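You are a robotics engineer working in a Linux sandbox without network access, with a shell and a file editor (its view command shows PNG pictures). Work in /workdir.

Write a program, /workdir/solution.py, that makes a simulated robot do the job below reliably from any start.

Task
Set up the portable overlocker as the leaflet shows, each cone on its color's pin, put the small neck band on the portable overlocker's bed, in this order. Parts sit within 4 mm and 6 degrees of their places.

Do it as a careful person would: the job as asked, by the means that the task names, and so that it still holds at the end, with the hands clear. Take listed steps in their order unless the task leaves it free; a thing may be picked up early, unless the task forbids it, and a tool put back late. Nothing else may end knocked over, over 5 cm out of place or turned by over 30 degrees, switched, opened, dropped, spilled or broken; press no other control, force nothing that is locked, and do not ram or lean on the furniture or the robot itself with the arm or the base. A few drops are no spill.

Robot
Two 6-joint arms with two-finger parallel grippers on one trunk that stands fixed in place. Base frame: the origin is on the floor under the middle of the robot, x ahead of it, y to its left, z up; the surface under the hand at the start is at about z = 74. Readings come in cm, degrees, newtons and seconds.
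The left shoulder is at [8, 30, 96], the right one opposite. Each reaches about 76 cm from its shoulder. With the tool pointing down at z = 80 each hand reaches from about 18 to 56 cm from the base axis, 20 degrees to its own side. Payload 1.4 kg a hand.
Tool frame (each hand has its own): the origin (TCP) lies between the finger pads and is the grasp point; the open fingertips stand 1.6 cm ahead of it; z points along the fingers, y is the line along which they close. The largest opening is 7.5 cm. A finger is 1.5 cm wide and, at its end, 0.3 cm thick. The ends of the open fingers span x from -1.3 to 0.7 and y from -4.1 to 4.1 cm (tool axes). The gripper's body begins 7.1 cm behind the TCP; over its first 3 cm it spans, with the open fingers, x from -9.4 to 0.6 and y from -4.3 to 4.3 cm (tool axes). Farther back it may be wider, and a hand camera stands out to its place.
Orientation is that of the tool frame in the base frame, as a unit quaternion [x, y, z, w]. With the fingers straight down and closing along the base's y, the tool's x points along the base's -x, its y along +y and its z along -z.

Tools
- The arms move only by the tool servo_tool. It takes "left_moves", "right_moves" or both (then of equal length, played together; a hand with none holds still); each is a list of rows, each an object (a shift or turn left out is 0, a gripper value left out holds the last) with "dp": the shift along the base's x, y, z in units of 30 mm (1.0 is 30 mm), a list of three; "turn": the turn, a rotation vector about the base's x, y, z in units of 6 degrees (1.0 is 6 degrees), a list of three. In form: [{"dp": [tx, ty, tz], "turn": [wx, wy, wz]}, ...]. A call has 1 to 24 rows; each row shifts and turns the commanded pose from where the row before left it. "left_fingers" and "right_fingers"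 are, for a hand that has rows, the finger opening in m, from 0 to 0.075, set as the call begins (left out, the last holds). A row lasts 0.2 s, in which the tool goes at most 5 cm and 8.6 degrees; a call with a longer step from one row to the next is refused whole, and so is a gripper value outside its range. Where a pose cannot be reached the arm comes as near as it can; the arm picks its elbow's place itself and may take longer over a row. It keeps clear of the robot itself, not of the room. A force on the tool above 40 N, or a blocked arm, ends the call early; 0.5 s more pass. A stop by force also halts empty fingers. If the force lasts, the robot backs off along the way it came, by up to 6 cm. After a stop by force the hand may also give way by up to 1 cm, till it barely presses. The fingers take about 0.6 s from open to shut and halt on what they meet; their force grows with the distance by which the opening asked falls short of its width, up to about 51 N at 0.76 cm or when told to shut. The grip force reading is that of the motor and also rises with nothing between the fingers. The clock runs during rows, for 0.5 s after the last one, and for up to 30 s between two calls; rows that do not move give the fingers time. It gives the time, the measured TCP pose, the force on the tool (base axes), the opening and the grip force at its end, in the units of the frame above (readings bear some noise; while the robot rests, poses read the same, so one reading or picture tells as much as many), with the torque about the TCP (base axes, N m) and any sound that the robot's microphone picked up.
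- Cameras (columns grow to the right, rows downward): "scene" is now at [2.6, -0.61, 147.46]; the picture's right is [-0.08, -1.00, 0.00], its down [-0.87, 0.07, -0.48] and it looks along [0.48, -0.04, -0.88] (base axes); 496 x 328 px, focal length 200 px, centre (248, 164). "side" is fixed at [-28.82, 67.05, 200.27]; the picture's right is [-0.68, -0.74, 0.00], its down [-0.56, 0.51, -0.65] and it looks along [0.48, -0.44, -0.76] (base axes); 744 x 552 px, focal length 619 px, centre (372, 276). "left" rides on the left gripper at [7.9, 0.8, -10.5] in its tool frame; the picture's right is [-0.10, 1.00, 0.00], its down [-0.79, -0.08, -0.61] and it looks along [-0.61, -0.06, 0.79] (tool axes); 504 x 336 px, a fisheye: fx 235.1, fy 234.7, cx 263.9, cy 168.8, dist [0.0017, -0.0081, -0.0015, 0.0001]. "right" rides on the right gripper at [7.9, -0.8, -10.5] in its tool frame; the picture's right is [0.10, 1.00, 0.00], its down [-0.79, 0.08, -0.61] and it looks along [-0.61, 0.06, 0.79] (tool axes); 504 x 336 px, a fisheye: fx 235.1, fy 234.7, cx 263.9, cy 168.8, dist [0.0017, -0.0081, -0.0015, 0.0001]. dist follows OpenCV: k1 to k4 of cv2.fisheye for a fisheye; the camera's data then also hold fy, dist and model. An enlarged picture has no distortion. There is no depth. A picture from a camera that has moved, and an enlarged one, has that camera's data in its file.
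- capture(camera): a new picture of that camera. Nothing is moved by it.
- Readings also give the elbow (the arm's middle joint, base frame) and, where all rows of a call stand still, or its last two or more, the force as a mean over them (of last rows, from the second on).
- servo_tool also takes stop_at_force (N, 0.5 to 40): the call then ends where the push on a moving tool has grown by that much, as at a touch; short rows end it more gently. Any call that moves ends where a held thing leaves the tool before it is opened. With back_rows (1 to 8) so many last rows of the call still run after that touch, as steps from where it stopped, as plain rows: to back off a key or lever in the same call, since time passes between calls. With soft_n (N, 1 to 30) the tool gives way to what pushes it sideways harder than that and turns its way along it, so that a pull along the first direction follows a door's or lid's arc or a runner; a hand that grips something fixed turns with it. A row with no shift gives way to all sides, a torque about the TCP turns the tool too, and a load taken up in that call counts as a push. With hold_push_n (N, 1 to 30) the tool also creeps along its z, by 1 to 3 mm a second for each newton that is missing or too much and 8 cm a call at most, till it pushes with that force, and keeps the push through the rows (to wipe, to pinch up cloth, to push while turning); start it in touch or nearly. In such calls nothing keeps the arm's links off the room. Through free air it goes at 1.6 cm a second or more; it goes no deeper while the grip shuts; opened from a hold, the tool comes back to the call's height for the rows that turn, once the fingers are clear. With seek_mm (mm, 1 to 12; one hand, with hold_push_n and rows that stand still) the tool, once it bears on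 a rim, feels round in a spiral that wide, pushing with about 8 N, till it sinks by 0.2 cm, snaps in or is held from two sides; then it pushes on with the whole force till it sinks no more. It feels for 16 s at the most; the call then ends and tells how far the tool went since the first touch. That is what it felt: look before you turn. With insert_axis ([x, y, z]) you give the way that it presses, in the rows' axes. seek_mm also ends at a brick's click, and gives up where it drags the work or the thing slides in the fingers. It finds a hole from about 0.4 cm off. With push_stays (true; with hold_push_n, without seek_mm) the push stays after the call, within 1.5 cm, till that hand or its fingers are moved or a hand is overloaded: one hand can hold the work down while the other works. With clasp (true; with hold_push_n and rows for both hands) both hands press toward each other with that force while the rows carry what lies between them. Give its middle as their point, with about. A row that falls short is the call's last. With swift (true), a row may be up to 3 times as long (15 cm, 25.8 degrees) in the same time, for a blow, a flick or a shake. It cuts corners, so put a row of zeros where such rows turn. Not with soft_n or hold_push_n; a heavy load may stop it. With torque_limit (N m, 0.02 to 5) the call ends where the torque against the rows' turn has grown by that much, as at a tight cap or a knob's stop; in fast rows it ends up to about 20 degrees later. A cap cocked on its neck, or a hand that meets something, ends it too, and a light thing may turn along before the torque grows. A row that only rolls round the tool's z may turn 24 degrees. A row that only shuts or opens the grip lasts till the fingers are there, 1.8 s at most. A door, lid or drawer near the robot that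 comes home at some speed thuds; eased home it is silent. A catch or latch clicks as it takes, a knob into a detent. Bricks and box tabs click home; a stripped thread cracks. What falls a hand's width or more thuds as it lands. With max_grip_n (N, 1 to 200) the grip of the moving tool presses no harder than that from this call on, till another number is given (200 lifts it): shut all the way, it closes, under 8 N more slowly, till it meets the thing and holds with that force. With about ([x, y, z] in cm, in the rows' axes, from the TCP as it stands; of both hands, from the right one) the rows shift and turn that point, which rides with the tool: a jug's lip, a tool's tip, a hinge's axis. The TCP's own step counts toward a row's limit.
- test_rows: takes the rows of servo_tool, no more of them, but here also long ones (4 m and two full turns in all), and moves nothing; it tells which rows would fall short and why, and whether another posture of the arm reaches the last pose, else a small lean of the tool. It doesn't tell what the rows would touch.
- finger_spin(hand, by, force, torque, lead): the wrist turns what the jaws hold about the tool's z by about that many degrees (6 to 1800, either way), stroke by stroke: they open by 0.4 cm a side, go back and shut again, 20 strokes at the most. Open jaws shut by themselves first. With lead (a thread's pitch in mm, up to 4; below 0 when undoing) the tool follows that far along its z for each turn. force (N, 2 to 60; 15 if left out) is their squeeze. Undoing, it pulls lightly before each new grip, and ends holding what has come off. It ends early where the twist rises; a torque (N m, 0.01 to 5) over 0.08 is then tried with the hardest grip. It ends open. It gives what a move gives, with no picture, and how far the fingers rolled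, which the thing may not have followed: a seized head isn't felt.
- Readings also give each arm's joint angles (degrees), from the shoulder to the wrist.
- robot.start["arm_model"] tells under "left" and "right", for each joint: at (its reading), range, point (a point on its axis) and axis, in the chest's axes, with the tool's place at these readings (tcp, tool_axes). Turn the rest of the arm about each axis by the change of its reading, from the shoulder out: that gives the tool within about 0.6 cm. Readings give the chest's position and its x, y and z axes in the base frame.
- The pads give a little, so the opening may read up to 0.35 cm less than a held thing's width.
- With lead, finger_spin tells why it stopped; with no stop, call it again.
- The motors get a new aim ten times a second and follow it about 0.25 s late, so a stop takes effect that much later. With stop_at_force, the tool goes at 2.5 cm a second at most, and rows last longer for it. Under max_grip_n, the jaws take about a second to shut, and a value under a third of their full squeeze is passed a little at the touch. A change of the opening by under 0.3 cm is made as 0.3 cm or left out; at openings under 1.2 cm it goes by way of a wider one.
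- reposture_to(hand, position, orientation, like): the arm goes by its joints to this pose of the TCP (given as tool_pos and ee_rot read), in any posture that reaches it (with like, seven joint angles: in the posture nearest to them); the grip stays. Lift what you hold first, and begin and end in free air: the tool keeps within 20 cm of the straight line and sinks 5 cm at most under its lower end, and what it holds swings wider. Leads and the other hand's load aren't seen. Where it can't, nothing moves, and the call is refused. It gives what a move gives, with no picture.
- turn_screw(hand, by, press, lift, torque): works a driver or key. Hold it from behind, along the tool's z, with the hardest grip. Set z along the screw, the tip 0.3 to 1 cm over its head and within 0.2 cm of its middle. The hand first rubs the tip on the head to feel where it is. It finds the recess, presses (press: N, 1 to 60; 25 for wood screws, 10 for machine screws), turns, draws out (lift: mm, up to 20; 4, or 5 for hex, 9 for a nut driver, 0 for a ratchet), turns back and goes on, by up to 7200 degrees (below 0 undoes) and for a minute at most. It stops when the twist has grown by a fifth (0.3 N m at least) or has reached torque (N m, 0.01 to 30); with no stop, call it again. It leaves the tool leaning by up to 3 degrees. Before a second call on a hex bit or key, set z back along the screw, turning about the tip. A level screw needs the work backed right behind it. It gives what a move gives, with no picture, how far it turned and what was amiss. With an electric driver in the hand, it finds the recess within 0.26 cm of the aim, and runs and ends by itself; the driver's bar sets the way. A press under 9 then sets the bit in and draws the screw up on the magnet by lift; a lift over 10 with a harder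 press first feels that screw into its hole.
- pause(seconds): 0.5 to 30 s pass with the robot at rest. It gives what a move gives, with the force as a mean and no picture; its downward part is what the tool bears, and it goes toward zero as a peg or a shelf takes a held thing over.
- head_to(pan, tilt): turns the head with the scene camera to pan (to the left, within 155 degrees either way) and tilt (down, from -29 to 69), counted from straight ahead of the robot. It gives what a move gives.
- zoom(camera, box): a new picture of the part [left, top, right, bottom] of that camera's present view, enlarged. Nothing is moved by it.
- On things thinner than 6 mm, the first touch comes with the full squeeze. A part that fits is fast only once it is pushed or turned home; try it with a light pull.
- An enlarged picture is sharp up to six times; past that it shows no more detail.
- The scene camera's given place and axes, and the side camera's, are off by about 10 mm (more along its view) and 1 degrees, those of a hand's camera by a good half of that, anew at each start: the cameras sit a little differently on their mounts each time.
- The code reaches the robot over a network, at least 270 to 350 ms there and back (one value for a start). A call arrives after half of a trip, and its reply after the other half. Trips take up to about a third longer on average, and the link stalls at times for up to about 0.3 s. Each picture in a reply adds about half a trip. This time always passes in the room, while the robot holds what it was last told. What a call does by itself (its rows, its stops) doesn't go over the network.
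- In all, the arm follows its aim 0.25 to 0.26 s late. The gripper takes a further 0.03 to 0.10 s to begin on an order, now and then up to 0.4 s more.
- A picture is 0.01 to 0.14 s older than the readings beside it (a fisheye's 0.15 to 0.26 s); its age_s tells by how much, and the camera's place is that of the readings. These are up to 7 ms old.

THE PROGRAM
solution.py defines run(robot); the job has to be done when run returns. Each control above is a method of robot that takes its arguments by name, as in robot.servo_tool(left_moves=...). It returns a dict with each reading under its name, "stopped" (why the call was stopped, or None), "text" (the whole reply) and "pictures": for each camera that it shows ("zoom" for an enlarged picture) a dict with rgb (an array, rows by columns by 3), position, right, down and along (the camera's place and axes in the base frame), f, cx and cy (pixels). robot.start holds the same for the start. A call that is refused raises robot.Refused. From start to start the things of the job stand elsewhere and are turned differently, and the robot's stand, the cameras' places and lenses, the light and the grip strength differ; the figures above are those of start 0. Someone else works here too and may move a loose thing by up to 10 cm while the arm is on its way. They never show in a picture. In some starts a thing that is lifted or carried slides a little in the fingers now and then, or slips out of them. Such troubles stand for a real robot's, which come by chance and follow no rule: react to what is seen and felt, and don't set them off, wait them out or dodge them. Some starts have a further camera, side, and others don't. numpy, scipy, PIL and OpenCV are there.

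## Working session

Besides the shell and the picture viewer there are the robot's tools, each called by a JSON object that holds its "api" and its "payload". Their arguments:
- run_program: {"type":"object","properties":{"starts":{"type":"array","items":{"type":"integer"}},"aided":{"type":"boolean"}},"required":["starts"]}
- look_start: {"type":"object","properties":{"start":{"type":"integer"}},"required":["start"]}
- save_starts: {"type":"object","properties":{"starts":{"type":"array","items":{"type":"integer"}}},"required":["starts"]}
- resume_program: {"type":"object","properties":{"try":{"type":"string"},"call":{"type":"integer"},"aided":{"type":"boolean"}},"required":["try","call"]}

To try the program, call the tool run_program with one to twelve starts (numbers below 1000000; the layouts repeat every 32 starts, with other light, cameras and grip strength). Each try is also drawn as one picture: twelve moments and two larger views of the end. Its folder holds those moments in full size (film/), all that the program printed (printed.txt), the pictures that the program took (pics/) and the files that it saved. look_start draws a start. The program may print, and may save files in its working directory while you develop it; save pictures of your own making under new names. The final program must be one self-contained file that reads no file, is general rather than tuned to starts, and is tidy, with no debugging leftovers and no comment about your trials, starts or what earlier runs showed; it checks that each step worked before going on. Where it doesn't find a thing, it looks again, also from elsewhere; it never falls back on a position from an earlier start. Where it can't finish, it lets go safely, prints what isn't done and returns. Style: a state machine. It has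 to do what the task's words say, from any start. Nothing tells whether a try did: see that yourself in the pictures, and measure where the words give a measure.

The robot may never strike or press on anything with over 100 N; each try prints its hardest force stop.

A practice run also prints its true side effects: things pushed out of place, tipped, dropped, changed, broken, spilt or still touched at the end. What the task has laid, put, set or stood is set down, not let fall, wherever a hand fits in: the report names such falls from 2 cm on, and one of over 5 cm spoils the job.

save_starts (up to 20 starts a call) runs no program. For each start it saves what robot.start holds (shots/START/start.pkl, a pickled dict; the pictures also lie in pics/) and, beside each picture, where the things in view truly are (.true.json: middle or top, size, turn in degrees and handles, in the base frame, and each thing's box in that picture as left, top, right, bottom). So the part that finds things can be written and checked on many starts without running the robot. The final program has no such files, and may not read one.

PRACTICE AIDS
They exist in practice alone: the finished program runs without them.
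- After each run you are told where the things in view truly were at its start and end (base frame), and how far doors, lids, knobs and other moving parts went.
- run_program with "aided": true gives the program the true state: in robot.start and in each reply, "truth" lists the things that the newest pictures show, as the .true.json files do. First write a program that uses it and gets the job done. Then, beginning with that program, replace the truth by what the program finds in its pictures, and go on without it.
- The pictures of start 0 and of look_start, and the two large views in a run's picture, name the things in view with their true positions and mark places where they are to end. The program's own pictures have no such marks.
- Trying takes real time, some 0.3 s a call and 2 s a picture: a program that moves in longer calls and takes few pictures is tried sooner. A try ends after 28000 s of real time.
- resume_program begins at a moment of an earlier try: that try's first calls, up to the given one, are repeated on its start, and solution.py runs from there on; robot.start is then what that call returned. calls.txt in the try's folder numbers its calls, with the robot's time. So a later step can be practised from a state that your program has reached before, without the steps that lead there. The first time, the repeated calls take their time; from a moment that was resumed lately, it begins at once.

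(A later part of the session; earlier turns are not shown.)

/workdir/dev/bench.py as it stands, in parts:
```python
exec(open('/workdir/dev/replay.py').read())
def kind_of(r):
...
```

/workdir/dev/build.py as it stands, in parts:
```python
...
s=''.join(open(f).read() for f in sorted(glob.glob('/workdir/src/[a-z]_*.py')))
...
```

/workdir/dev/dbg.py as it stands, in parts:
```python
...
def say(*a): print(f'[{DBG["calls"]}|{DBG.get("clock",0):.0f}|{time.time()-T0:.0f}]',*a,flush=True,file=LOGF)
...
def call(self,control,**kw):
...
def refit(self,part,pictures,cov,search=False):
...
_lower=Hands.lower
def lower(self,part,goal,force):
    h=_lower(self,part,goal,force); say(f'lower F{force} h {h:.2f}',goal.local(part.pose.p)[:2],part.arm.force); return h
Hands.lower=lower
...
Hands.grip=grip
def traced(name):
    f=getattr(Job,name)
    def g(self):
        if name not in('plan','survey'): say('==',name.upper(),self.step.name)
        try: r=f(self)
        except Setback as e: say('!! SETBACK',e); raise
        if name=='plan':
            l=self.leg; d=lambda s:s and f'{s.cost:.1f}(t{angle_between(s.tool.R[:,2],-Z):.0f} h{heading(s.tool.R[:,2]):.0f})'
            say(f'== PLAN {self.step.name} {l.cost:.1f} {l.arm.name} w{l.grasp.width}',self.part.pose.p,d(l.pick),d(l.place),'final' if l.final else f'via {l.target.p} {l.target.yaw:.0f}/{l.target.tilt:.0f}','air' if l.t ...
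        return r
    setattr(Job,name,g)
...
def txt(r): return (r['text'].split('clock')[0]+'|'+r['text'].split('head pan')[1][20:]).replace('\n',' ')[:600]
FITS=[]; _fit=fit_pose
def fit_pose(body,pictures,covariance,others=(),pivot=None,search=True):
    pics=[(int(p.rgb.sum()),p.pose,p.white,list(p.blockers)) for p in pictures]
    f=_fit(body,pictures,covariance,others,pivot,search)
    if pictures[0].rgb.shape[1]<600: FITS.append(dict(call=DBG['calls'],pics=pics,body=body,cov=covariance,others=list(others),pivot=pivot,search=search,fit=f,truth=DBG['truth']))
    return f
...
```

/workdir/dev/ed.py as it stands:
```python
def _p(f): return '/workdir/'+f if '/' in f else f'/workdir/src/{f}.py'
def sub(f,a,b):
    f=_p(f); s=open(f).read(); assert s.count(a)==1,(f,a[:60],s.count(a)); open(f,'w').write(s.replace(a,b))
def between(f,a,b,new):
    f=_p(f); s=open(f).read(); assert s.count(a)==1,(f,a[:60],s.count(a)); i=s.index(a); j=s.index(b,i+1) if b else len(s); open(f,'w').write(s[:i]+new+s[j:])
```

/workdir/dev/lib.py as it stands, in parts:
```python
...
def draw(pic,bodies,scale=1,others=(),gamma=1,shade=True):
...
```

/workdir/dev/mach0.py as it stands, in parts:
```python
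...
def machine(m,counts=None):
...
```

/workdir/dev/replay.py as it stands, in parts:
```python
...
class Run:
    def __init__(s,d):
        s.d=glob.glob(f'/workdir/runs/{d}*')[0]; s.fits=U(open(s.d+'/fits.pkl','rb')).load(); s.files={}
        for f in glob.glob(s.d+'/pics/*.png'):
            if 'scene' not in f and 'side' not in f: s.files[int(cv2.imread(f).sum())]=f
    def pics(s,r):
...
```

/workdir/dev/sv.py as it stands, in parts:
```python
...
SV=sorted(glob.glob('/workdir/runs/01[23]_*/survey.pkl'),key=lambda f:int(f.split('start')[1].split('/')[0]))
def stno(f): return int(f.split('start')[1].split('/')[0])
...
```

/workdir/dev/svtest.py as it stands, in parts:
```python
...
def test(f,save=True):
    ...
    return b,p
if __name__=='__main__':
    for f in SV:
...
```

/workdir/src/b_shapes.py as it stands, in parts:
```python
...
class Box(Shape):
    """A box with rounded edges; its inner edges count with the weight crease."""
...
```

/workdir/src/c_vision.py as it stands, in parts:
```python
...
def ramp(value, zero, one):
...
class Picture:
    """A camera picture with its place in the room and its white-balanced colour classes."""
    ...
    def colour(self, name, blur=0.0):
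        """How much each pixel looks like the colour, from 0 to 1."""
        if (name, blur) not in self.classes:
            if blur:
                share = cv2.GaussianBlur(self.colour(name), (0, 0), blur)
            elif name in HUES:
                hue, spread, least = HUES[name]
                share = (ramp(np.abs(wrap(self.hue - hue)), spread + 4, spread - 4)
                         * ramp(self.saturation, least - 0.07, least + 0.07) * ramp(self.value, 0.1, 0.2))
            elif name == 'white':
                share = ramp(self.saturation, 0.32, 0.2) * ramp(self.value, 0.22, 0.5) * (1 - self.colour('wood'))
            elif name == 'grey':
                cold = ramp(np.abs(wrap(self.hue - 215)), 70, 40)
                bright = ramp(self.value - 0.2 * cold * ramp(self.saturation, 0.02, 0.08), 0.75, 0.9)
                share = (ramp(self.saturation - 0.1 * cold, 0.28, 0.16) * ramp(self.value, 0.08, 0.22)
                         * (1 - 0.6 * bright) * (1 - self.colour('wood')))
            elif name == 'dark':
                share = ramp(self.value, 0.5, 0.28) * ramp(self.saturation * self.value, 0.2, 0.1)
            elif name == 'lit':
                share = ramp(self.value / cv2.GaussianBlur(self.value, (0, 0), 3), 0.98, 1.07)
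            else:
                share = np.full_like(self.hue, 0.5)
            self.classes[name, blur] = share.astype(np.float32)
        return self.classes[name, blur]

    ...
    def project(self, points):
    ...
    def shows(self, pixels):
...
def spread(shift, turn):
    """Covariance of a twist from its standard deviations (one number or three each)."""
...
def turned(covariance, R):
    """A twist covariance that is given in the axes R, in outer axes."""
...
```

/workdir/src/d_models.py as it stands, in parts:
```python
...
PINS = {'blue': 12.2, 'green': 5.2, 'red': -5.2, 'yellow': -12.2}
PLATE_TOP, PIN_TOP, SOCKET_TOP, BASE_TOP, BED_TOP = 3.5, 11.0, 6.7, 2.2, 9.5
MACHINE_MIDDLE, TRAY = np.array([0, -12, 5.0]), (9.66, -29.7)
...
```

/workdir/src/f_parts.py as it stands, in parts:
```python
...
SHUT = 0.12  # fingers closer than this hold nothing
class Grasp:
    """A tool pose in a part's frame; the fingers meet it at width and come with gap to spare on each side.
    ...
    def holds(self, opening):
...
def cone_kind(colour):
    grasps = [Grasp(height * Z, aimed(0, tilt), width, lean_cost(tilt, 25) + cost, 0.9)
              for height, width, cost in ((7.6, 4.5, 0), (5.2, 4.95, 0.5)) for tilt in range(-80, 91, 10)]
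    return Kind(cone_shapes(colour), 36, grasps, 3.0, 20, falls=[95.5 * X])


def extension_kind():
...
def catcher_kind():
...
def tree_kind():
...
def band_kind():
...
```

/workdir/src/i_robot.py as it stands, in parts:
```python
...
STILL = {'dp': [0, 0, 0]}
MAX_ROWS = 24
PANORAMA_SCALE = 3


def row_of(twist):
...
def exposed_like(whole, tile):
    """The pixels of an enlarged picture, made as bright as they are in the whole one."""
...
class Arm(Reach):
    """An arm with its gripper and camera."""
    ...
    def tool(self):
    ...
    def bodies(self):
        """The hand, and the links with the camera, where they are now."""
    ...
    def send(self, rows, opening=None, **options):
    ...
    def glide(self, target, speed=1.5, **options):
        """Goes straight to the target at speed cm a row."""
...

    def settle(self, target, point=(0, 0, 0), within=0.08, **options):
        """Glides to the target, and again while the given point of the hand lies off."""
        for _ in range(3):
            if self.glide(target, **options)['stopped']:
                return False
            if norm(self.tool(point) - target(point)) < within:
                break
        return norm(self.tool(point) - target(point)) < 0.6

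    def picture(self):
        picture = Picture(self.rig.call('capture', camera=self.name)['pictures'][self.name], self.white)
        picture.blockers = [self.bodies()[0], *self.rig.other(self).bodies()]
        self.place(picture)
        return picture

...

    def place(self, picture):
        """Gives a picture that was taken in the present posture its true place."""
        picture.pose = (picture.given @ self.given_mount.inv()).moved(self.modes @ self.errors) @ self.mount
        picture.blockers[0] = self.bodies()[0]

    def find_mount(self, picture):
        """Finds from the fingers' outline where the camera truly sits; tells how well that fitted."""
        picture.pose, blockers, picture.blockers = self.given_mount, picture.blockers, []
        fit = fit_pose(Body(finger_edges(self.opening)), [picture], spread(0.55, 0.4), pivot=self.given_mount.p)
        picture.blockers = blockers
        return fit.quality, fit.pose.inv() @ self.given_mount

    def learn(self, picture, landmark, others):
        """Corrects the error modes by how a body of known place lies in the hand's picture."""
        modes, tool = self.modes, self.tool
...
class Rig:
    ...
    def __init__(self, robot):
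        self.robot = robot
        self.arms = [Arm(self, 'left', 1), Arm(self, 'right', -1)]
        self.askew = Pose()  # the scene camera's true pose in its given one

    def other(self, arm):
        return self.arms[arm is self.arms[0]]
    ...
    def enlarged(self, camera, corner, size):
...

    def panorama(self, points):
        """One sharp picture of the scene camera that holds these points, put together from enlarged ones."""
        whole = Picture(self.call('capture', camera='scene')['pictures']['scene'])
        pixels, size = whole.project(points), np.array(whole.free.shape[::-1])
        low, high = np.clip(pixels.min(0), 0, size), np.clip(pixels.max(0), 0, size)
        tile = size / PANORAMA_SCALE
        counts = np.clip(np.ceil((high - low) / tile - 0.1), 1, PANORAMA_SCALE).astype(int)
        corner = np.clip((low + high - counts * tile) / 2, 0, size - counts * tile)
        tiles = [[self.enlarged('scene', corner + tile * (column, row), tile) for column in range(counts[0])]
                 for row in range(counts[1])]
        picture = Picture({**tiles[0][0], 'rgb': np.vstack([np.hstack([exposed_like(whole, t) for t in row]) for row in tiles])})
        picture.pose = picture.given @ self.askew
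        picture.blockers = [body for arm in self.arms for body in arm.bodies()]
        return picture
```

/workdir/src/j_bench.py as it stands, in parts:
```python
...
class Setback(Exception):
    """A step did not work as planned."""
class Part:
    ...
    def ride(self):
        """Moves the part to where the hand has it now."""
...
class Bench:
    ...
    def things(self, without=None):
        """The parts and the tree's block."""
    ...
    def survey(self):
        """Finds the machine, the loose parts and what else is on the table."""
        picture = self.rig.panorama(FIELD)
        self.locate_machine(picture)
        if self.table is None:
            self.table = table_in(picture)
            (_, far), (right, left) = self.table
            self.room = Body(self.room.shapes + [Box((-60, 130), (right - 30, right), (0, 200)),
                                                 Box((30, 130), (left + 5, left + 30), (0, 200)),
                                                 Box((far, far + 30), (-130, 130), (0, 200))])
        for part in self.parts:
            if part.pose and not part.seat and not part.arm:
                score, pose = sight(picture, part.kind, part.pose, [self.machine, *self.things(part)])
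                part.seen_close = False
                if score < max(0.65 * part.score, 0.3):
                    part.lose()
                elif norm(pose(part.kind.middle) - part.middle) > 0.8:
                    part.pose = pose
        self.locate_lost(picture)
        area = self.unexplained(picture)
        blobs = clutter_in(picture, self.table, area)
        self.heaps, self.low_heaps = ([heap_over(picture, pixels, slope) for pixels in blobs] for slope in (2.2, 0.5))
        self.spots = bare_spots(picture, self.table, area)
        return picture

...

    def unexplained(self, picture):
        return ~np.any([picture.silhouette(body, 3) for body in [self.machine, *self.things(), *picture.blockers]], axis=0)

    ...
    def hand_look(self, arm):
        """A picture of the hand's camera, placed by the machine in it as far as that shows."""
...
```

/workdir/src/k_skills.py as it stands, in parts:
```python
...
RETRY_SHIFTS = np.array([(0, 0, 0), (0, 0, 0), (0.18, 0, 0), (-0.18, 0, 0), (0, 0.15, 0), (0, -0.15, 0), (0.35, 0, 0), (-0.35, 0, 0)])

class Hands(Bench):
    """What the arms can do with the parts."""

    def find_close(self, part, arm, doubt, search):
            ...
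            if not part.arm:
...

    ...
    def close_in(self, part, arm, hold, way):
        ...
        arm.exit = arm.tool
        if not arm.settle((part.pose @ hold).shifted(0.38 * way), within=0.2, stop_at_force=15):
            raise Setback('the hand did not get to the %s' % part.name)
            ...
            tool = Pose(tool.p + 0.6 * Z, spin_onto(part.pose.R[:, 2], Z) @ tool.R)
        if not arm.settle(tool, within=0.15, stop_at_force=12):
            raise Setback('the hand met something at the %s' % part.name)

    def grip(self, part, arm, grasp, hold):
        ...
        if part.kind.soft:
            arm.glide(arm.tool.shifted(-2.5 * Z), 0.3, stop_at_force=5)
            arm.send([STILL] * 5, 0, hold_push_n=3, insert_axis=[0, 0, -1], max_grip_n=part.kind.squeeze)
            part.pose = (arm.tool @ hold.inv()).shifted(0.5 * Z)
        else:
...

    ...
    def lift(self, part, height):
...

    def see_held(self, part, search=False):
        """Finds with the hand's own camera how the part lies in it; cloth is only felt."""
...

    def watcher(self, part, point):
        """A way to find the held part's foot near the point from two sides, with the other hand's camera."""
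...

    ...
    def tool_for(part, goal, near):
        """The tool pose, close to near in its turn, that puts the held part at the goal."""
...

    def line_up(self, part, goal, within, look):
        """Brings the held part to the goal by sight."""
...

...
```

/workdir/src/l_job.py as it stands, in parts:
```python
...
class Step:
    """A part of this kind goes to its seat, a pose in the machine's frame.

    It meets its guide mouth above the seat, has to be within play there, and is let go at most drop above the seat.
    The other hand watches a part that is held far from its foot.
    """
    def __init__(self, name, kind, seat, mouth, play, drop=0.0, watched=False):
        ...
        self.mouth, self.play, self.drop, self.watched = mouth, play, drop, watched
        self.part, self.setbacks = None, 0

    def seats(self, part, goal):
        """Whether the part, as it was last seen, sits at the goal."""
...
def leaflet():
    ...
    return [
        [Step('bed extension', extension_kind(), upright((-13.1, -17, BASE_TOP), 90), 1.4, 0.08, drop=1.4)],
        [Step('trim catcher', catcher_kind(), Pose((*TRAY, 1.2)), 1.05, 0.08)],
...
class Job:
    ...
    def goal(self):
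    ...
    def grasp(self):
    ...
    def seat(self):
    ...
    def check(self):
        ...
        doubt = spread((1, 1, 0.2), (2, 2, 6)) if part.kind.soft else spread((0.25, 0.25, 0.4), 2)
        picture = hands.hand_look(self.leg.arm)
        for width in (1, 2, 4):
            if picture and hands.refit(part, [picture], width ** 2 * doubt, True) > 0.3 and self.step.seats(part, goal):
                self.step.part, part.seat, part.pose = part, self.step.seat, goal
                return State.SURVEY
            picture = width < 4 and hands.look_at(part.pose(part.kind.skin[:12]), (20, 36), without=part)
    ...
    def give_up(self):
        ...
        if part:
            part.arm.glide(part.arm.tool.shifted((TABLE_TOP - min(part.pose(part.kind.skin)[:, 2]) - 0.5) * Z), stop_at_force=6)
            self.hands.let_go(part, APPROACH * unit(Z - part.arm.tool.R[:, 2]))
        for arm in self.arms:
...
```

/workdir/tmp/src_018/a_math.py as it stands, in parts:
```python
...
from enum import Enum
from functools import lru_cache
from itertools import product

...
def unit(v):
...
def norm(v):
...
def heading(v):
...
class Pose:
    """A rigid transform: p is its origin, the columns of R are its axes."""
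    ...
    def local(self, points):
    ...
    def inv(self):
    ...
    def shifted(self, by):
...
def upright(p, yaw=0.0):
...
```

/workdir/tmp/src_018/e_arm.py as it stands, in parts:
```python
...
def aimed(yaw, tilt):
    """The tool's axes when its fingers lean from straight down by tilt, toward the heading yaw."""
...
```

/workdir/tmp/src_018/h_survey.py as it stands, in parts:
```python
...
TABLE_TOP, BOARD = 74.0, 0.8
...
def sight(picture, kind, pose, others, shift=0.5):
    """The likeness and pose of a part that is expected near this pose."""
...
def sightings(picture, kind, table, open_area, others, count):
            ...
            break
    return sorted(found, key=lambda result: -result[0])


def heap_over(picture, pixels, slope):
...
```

View /tmp/a.png

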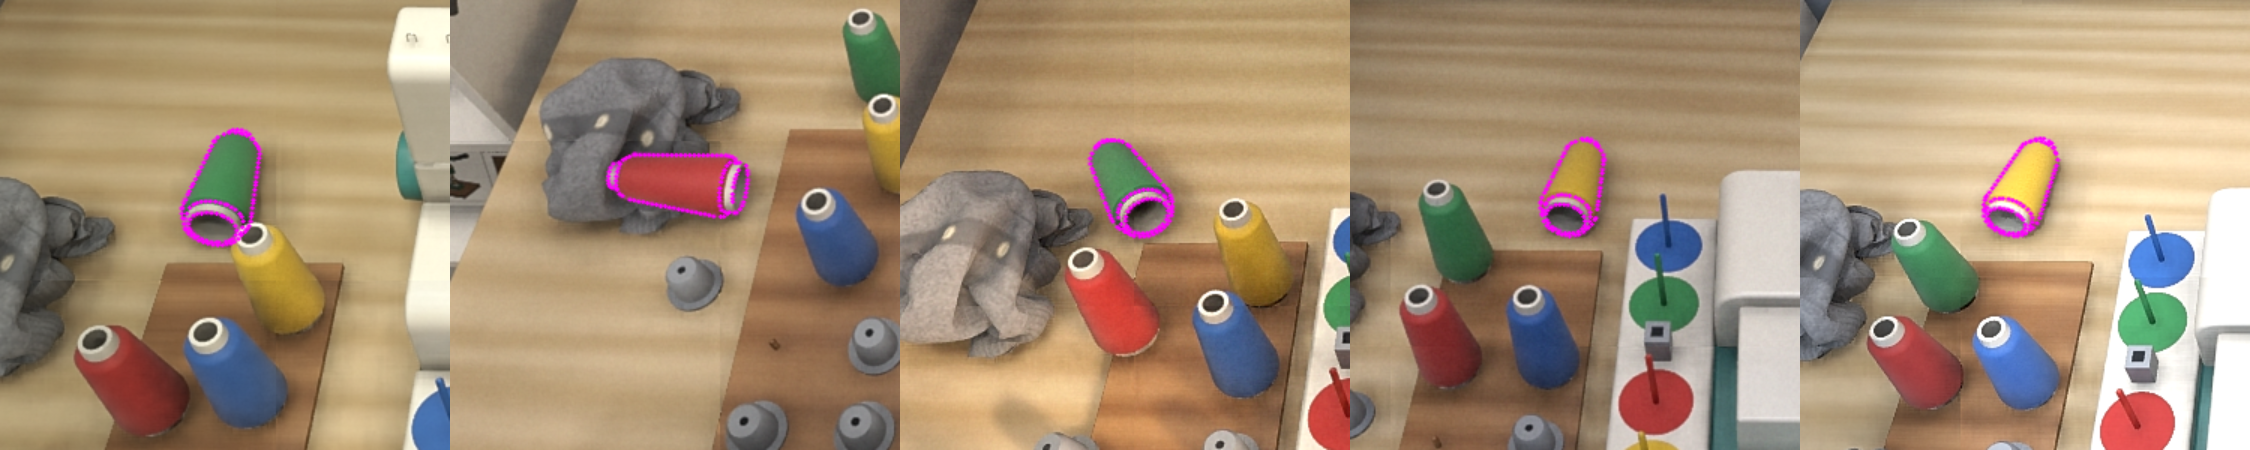

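```bash
cd /workdir && cat > /tmp/c.py <<'E'
src=open('/workdir/dev/svtest.py').read().split("if __name__")[0]; exec(src)
ims=[]
for f in SV:
    if stno(f) not in (7,11,13,4): continue
    b,p=test(f,False)
    for q in b.parts:
        if q.pose and 'tree' in q.name:
            im=draw(p,[q.body],shade=False); u=p.project(q.middle).astype(int)
            w=(255*p.colour('white')).astype(np.uint8)[...,None].repeat(3,2)
            ims.append(np.vstack([cv2.copyMakeBorder(i,*[230]*4,0)[u[1]:u[1]+400,u[0]+20:u[0]+440] for i in (im,w)]))
cv2.imwrite('/tmp/a.png',np.hstack(ims))
E
python /tmp/c.py | cut -c1-10
```

```text
4 6.2s bed
7 6.0s bed
11 6.8s be
13 6.8s be
```

View /tmp/a.png

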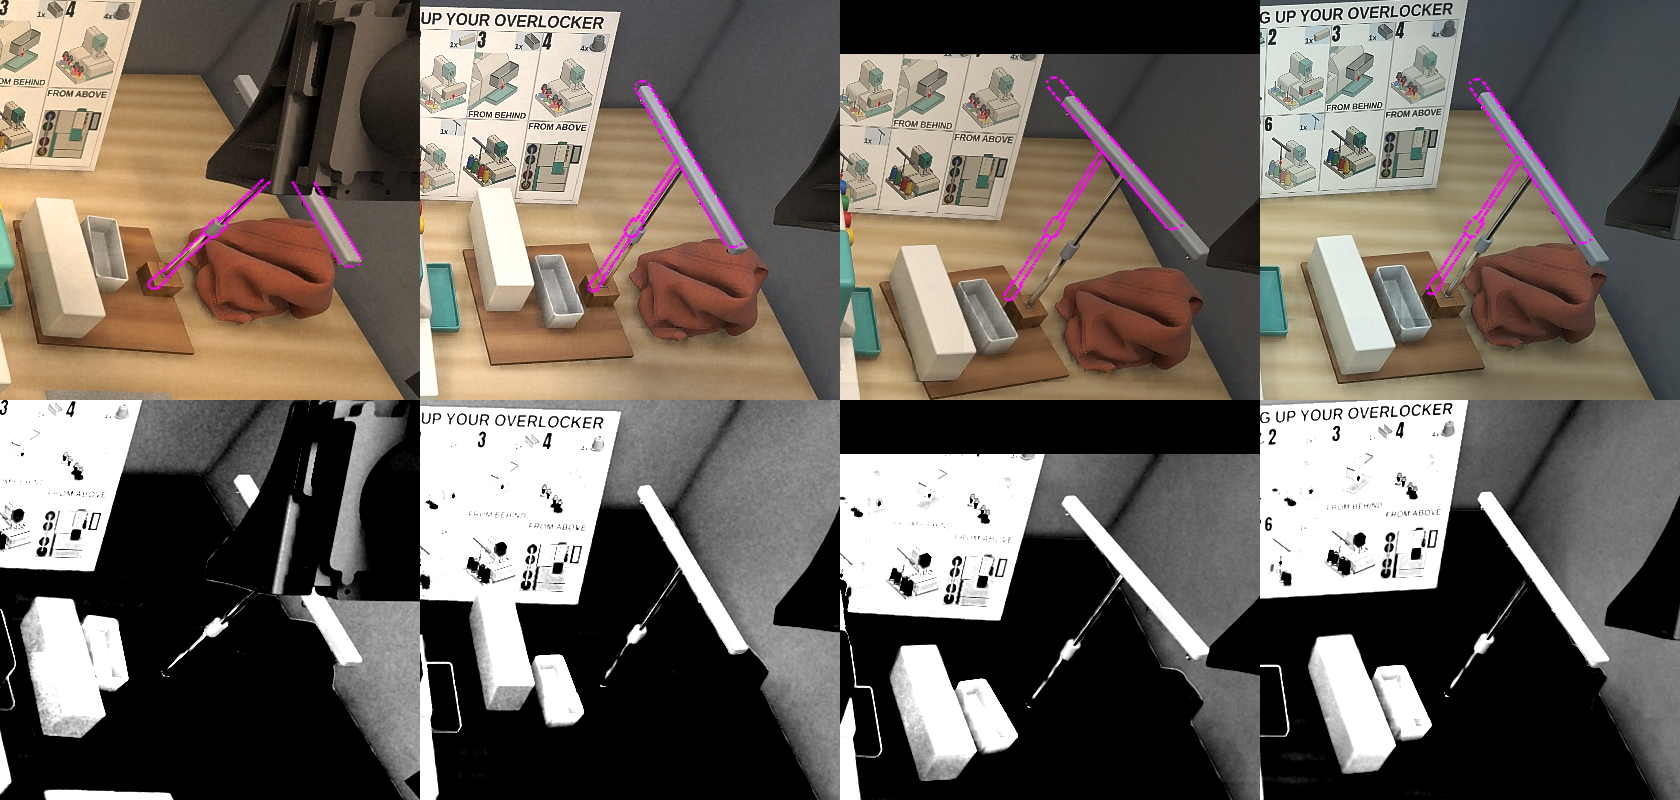

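```bash
cd /workdir && cat > /tmp/e.py <<'E'
exec(open('/workdir/dev/ed.py').read())
sub('h_survey',"""            break
    return sorted(found, key=lambda result: -result[0])
""","""            break
    score, pose = max(found, key=lambda result: result[0], default=(1, None))
    if score < 0.85 and not kind.round:
        found += [sight(picture, kind, pose @ Pose(slide * X), others) for slide in (-4.5, -3, -1.5, 1.5, 3, 4.5)]
    return sorted(found, key=lambda result: -result[0])
""")
E
python /tmp/e.py; python dev/svtest.py 7 11 13 | sed 's/.*thrtr/thrtr/'; cat > /tmp/e.py <<'E'
exec(open('/workdir/dev/ed.py').read())
sub('c_vision',"ramp(self.value, 0.22, 0.5)","ramp(self.value, 0.34, 0.58)")
E
python /tmp/e.py; python dev/svtest.py | sed 's/conho//g; s/  */ /g'
```

```text
thrtr 0.94/0.3 necba 1.00/1.0 H 3
thrtr 0.94/0.1 necba 1.00/1.1 H 3
thrtr 0.93/0.4 necba 1.00/1.1 H 3
0 7.5s bedex 0.97/0.3 trica 0.96/0.6 0.95/0.3 0.96/0.4 0.96/0.4 0.99/0.4 bluco 0.90/0.3 greco 0.91/0.4 redco 0.89/0.5 yelco 0.86/0.3 thrtr 0.89/0.5 necba 1.00/1.0 H 3
4 8.1s bedex 0.97/0.4 trica 0.91/0.6 0.94/0.4 0.95/0.1 0.97/0.4 0.99/0.4 bluco 0.86/0.4 greco 0.67/0.5 redco 0.85/0.3 yelco 0.89/0.3 thrtr 0.70/0.9 necba 0.92/0.9 H 3
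7 7.6s bedex 0.91/0.7 trica 0.89/0.7 0.86/0.3 0.96/0.4 0.97/0.4 0.97/0.4 bluco 0.92/0.3 greco 0.92/0.4 redco 0.90/0.5 yelco 0.90/0.5 thrtr 0.93/0.1 necba 1.00/1.0 H 3
11 6.7s bedex 0.97/0.5 trica 0.96/0.7 0.96/0.4 0.97/0.4 0.99/0.4 0.99/0.5 bluco 0.89/0.4 greco 0.87/0.4 redco 0.91/0.5 yelco 0.77/0.4 thrtr 0.92/0.1 necba 1.00/1.1 H 3
12 9.8s bedex 0.98/0.3 trica 0.83/0.7 0.94/0.4 0.96/0.4 0.96/0.4 0.98/0.3 bluco 0.91/0.4 greco 0.58/0.5L redco 0.92/0.5 yelco 0.83/0.4 thrtr 0.93/0.2 necba 1.00/1.1 H 3
13 6.5s bedex 0.95/0.4 trica 0.93/0.5 0.79/0.3 0.92/0.3 0.92/0.4 0.93/0.4 bluco 0.93/0.3 greco 0.93/0.4 redco 0.90/0.2 yelco 0.90/0.3 thrtr 0.93/0.1 necba 1.00/1.1 H 3
14 7.4s bedex 0.97/0.3 trica 0.96/0.5 0.94/0.4 0.95/0.4 0.97/0.4 0.97/0.4 bluco 0.88/0.3 greco 0.76/0.3 redco 0.80/0.6L yelco 0.84/0.4 thrtr 0.87/0.2 necba 0.85/0.9 H 3
16 7.7s bedex 0.95/0.5 trica 0.82/1.1 0.85/0.4 0.88/0.2 0.94/0.3 0.95/0.3 bluco 0.89/0.4 greco 0.44/0.8L redco 0.92/0.4 yelco 0.82/0.4 thrtr 0.91/0.2 necba 1.00/1.1 H 3
17 7.9s bedex 0.85/0.2 trica 0.83/0.7 0.97/0.5 0.98/0.4 0.99/0.4 0.99/0.3 bluco 0.88/0.3 greco 0.76/0.7 redco 0.92/0.1 yelco 0.82/0.2 thrtr 0.92/0.3 necba 1.00/1.1 H 3
19 8.8s bedex 0.96/0.4 trica 0.95/0.5 0.98/0.3 0.98/0.3 0.99/0.3 1.00/0.3 bluco 0.90/0.2 greco 0.90/0.6 redco 0.92/0.5 yelco 0.84/0.3 thrtr 0.89/0.0 necba 0.98/1.2 H 3
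22 8.9s bedex 1.00/0.3 trica 0.95/0.5 0.85/0.5 0.87/0.4 0.95/0.4 0.95/0.2 bluco 0.92/0.3 greco 0.81/0.6 redco 0.85/0.3 yelco 0.90/0.4 thrtr 0.96/0.3 necba 1.00/0.9 H 4
25 7.5s bedex 0.93/0.4 trica 0.84/1.2 0.96/0.5 0.96/0.4 0.97/0.4 0.98/0.3 bluco 0.90/0.4 greco 0.90/0.4 redco 0.88/0.4 yelco 0.46/1.0L thrtr 0.90/0.1 necba 1.00/1.0 H 3
27 6.7s bedex 0.97/0.3 trica 0.97/0.6 0.95/0.4 0.95/0.4 0.96/0.3 0.98/0.5 bluco 0.88/0.4 greco 0.92/0.4 redco 0.93/0.5 yelco 0.83/0.6 thrtr 0.87/0.2 necba 1.00/1.1 H 3
28 7.8s bedex 0.92/0.3 trica 0.81/1.0 0.85/0.3 0.93/0.4 0.98/0.5 0.98/0.4 bluco 0.90/0.4 greco 0.91/0.5 redco 0.91/0.4 yelco 0.63/0.7L thrtr 0.93/0.1 necba 1.00/1.0 H 3
```

```bash
cd /workdir && cat > /tmp/e.py <<'E'
exec(open('/workdir/dev/ed.py').read())
sub('i_robot',"""MAX_ROWS = 24
""","""MAX_ROWS = 24
GUARD = 25  # N; a force that the joints' friction does not feign
CREEP = 0.32  # cm a row
""")
between('i_robot',"    def settle(self","    def picture(self)",'''    def settle(self, target):
        """Glides to the target, and again while the hand lies off; tells if it got there."""
        for _ in range(3):
            if self.glide(target, stop_at_force=GUARD)['stopped']:
                return False
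            if norm(self.tool.p - target.p) < 0.2:
                break
        return norm(self.tool.p - target.p) < 0.7

    def creep(self, depth, push):
        """Sinks by about depth, or till the hand bears on something with this push."""
        count = int(max(depth, 0) / CREEP) + 3
        for rows in np.array_split(np.arange(count), -(-count // MAX_ROWS)):
            self.send([STILL] * len(rows), hold_push_n=push, insert_axis=[0, 0, -1])

''')
sub('i_robot',"""    def panorama(self, points):
""",'''    def place(self, picture):
        """Gives a picture of the scene camera its true place, and the arms that stand in its way."""
        picture.pose = picture.given @ self.askew
        picture.blockers = [body for arm in self.arms for body in arm.bodies()]
        return picture

    def close_up(self, point):
        """The scene camera's sharpest picture round a point."""
        size = np.array(self.view.free.shape[::-1])
        corner = np.clip(self.view.project(point) - size / 12, 0, size * 5 / 6)
        return self.place(Picture(self.enlarged('scene', corner, size / 6)))

    def panorama(self, points):
''')
sub('i_robot',"""        whole = Picture(self.call('capture', camera='scene')['pictures']['scene'])
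""","""        whole = self.view = self.place(Picture(self.call('capture', camera='scene')['pictures']['scene']))
""")
between('i_robot',"        picture = Picture({**tiles[0][0]",None,"""        rgb = np.vstack([np.hstack([exposed_like(whole, t) for t in row]) for row in tiles])
        return self.place(Picture({**tiles[0][0], 'rgb': rgb}))
""")
sub('i_robot',"""        self.askew = Pose()  # the scene camera's true pose in its given one
""","""        self.askew = Pose()  # the scene camera's true pose in its given one
        self.view = None  # its last whole picture
""")
sub('j_bench',"""                                                 Box((far, far + 30), (-130, 130), (0, 200))])
""","""                                                 Box((far, far + 30), (-130, 130), (0, 200)),
                                                 Box((far - 25, far), (-130, 130), (119, 200))])
""")
sub('j_bench',"""    def unexplained(self, picture):
""",'''    def head_look(self, point):
        """A close-up of the scene camera, placed by the machine in it as far as that shows."""
        picture = self.rig.close_up(point)
        fit = fit_pose(self.machine, [picture], spread(0.1, 0.15), self.things(), point, False)
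        if fit.quality > 0.4:
            picture.pose = self.machine.pose @ fit.pose.inv() @ picture.pose
        return picture

    def unexplained(self, picture):
''')
K='k_skills'
sub(K,"""        if not arm.settle((part.pose @ hold).shifted(0.38 * way), within=0.2, stop_at_force=15):""","""        if not arm.settle((part.pose @ hold).shifted(0.38 * way)):""")
sub(K,"""        if not arm.settle(tool, within=0.15, stop_at_force=12):""","""        if not arm.settle(tool):""")
sub(K,"""            arm.glide(arm.tool.shifted(-2.5 * Z), 0.3, stop_at_force=5)
""","""            arm.creep(2.5, 3)
""")
between(K,"    def see_held(self","    def watcher(self",'''    def see_held(self, part, search=False, from_head=False):
        """Finds with the hand's own camera, and the scene camera if asked, how the part lies in it; cloth is only felt."""
        arm = part.arm
        if arm.opening < SHUT or part.kind.soft and not part.grasp.holds(arm.opening):
            raise Setback('the %s has slipped out' % part.name)
        pictures = [self.hand_look(arm)]
        if part.kind.soft:
            return
        if from_head:
            pictures.append(self.head_look(part.middle))
        for width in (1, 3, 7):
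            doubt = turned(spread(width * np.array([0.25, 0.08, 0.25]), width * np.array([1.5, 3, 1.5])), arm.tool.R)
            if self.refit(part, pictures, doubt, search or width > 1) > 0.3:
                return
        raise Setback('the %s is not in the hand as it was' % part.name)

''')
between(K,"    def line_up(self",None,'''    def line_up(self, part, goal):
        """Takes the held part to the goal in short steps; as long as the joints keep sliding, they steer it finely."""
        arm, height = part.arm, part.pose.p[2] - goal.p[2]
        for left in np.linspace(height, 0, int(np.clip(height / 0.28, 1, 4)) + 1)[1:]:
            miss = (part.pose.p - goal.p) * (X + Y)
            target = goal.shifted(left * Z + unit(miss) * min(0.4 * norm(miss), 0.08))
            stopped = arm.glide(self.tool_for(part, target, arm.tool), stop_at_force=GUARD)['stopped']
            part.ride()
            if stopped:
                raise Setback('the %s did not get over its place' % part.name)

    def lower(self, part, goal, push):
        """Lowers the held part till it rests; tells how far over the goal that is."""
        arm = part.arm
        arm.exit = arm.exit or arm.tool
        arm.creep(part.pose.p[2] - goal.p[2] + 0.6, push)
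        part.ride()
        return part.pose.p[2] - goal.p[2]

    def put_down(self, part, goal):
        """Lowers the held part onto a level top."""
        self.line_up(part, goal.shifted(1.5 * Z))
        if self.lower(part, goal.shifted(-0.5 * Z), 2) > 1.6:
            raise Setback('the %s meets something on its way down' % part.name)

    def insert(self, part, step, goal):
        """Lines the held part up over its guide and lowers it to its seat; where it meets the rim, it tries again."""
        arm, mouth = part.arm, goal.shifted(step.mouth * Z)
        if step.witness is Witness.HAND:
            look = self.watcher(part, mouth.p)
        else:
            look = partial(self.see_held, part, from_head=step.witness is Witness.HEAD)
        sight_line = upright(0 * Z, heading(part.pose.p - arm.tool(arm.mount.p)))
        for attempt, shift in enumerate(sight_line(RETRY_SHIFTS)):
            if attempt or step.witness:
                look()
            for _ in range(3):
                self.line_up(part, mouth.shifted(shift + 1.2 * Z))
                look()
                if norm((part.pose.p - mouth.p - shift)[:2]) < 0.4 and part.pose.tilt < 2.5:
                    break
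            self.line_up(part, mouth.shifted(shift + 0.3 * Z))
            for push in (2, 5, 9):
                height = self.lower(part, goal, push)
                if height < step.drop + 0.4:
                    return
                if height > step.mouth - 0.6:
                    break
            self.lift(part, step.mouth + 2 - height)
        raise Setback('the %s does not go in' % part.name)
''')
sub(K,"""

class Hands(Bench):""","""Witness = Enum('Witness', 'HEAD HAND')  # who looks on from a second side: the scene camera or the other hand's


class Hands(Bench):""")
sub('a_math',"from functools import lru_cache\n","from functools import lru_cache, partial\n")
J='l_job'
between(J,"    It meets its guide mouth","        self.part, self.setbacks",'''    It meets its guide mouth above the seat, and is let go at most drop above the seat.
    A witness helps where the hand's own camera cannot tell well enough where the part is.
    """

    def __init__(self, name, kind, seat, mouth, drop=0.0, witness=None):
        self.name, self.kind, self.seat = name, kind, seat
        self.mouth, self.drop, self.witness = mouth, drop, witness
''')
between(J,"        [Step('bed extension'","\n\nState =","""        [Step('bed extension', extension_kind(), upright((-13.1, -17, BASE_TOP), 90), 1.4, 1.4, Witness.HEAD)],
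        [Step('trim catcher', catcher_kind(), Pose((*TRAY, 1.2)), 1.05, witness=Witness.HEAD)],
        [Step('cone holder', holder, Pose((x, 0, PLATE_TOP)), 7.5) for x in PINS.values()],
        [Step(colour + ' cone', cone_kind(colour), Pose((x, 0, 3.9)), 7.1) for colour, x in PINS.items()],
        [Step('thread tree', tree_kind(), Pose((0, 0, PLATE_TOP)), 3.2, witness=Witness.HAND)],
        [Step('neck band', band_kind(), upright((-11, -17, BED_TOP), 90), 3.0)]]
""")
sub(J,"""        picture = hands.hand_look(self.leg.arm)
        for width in (1, 2, 4):
            if picture and hands.refit(part, [picture], width ** 2 * doubt, True) > 0.3 and self.step.seats(part, goal):
""","""        picture = hands.hand_look(self.leg.arm)
        for width in (1, 2, 4):
            pictures = [picture, hands.head_look(part.middle)] if picture else []
            if pictures and hands.refit(part, pictures, width ** 2 * doubt, True) > 0.3 and self.step.seats(part, goal):
""")
sub(J,"""            part.arm.glide(part.arm.tool.shifted((TABLE_TOP - min(part.pose(part.kind.skin)[:, 2]) - 0.5) * Z), stop_at_force=6)
""","""            part.arm.creep(min(part.pose(part.kind.skin)[:, 2]) - TABLE_TOP, 2)
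""")
sub('f_parts',"""              for height, width, cost in ((7.6, 4.5, 0), (5.2, 4.95, 0.5)) for tilt in range(-80, 91, 10)]
""","""              for height, width, cost in ((7.6, 4.5, 0), (5.2, 4.95, 0.5)) for tilt in range(-80, 91, 10)]
    grasps += [Grasp(height * Z, aimed(0, sign * tilt), width, 1.5 + tilt / 100, 0.9)
               for height, width in ((5.2, 4.95), (3.4, 5.3)) for tilt in range(100, 151, 10) for sign in (1, -1)]
""")
sub('dev/dbg.py',"say(f'lower F{force} h {h:.2f}',goal.local(part.pose.p)[:2],part.arm.force); return h","say(f'lower F{force} from {b} h {h:.2f}',goal.local(part.pose.p)[:2],part.arm.force.round()); return h")
sub('dev/dbg.py',"    h=_lower(self,part,goal,force);","    b=goal.local(part.pose.p); h=_lower(self,part,goal,force);")
sub('dev/dbg.py',"def traced(name):","""_follow=Arm.follow
def follow(self,path,speed):
    ok=_follow(self,path,speed)
    if not ok: say('MISS joints',self.joints,'path',np.round(path).astype(int).tolist(),txt(DBG['last']))
    return ok
Arm.follow=follow
def traced(name):""")
sub('dev/dbg.py',"    if pictures[0].rgb.shape[1]<600: FITS","    if pictures[0].rgb.shape[1]<600 and len(FITS)<400: FITS")
sub('dev/replay.py',"            if 'scene' not in f and 'side' not in f: s.files","            if 'side' not in f: s.files")
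E
python /tmp/e.py; python dev/build.py dbg
```

```text
2495 lines 123 kB
```

```bash
cd /workdir && wc -l src/*.py && python dev/build.py dbg && python -c "import solution" && ls runs | tail -8
```

```text
    99 src/a_math.py
   261 src/b_shapes.py
   270 src/c_vision.py
    80 src/d_models.py
   157 src/e_arm.py
   106 src/f_parts.py
   288 src/g_plan.py
   165 src/h_survey.py
   205 src/i_robot.py
   298 src/j_bench.py
   190 src/k_skills.py
   245 src/l_job.py
  2364 total
2495 lines 123 kB
023_start0
024_start0
025_start16
025_start22
025_start25
025_start4
026_start22
026_start25
```

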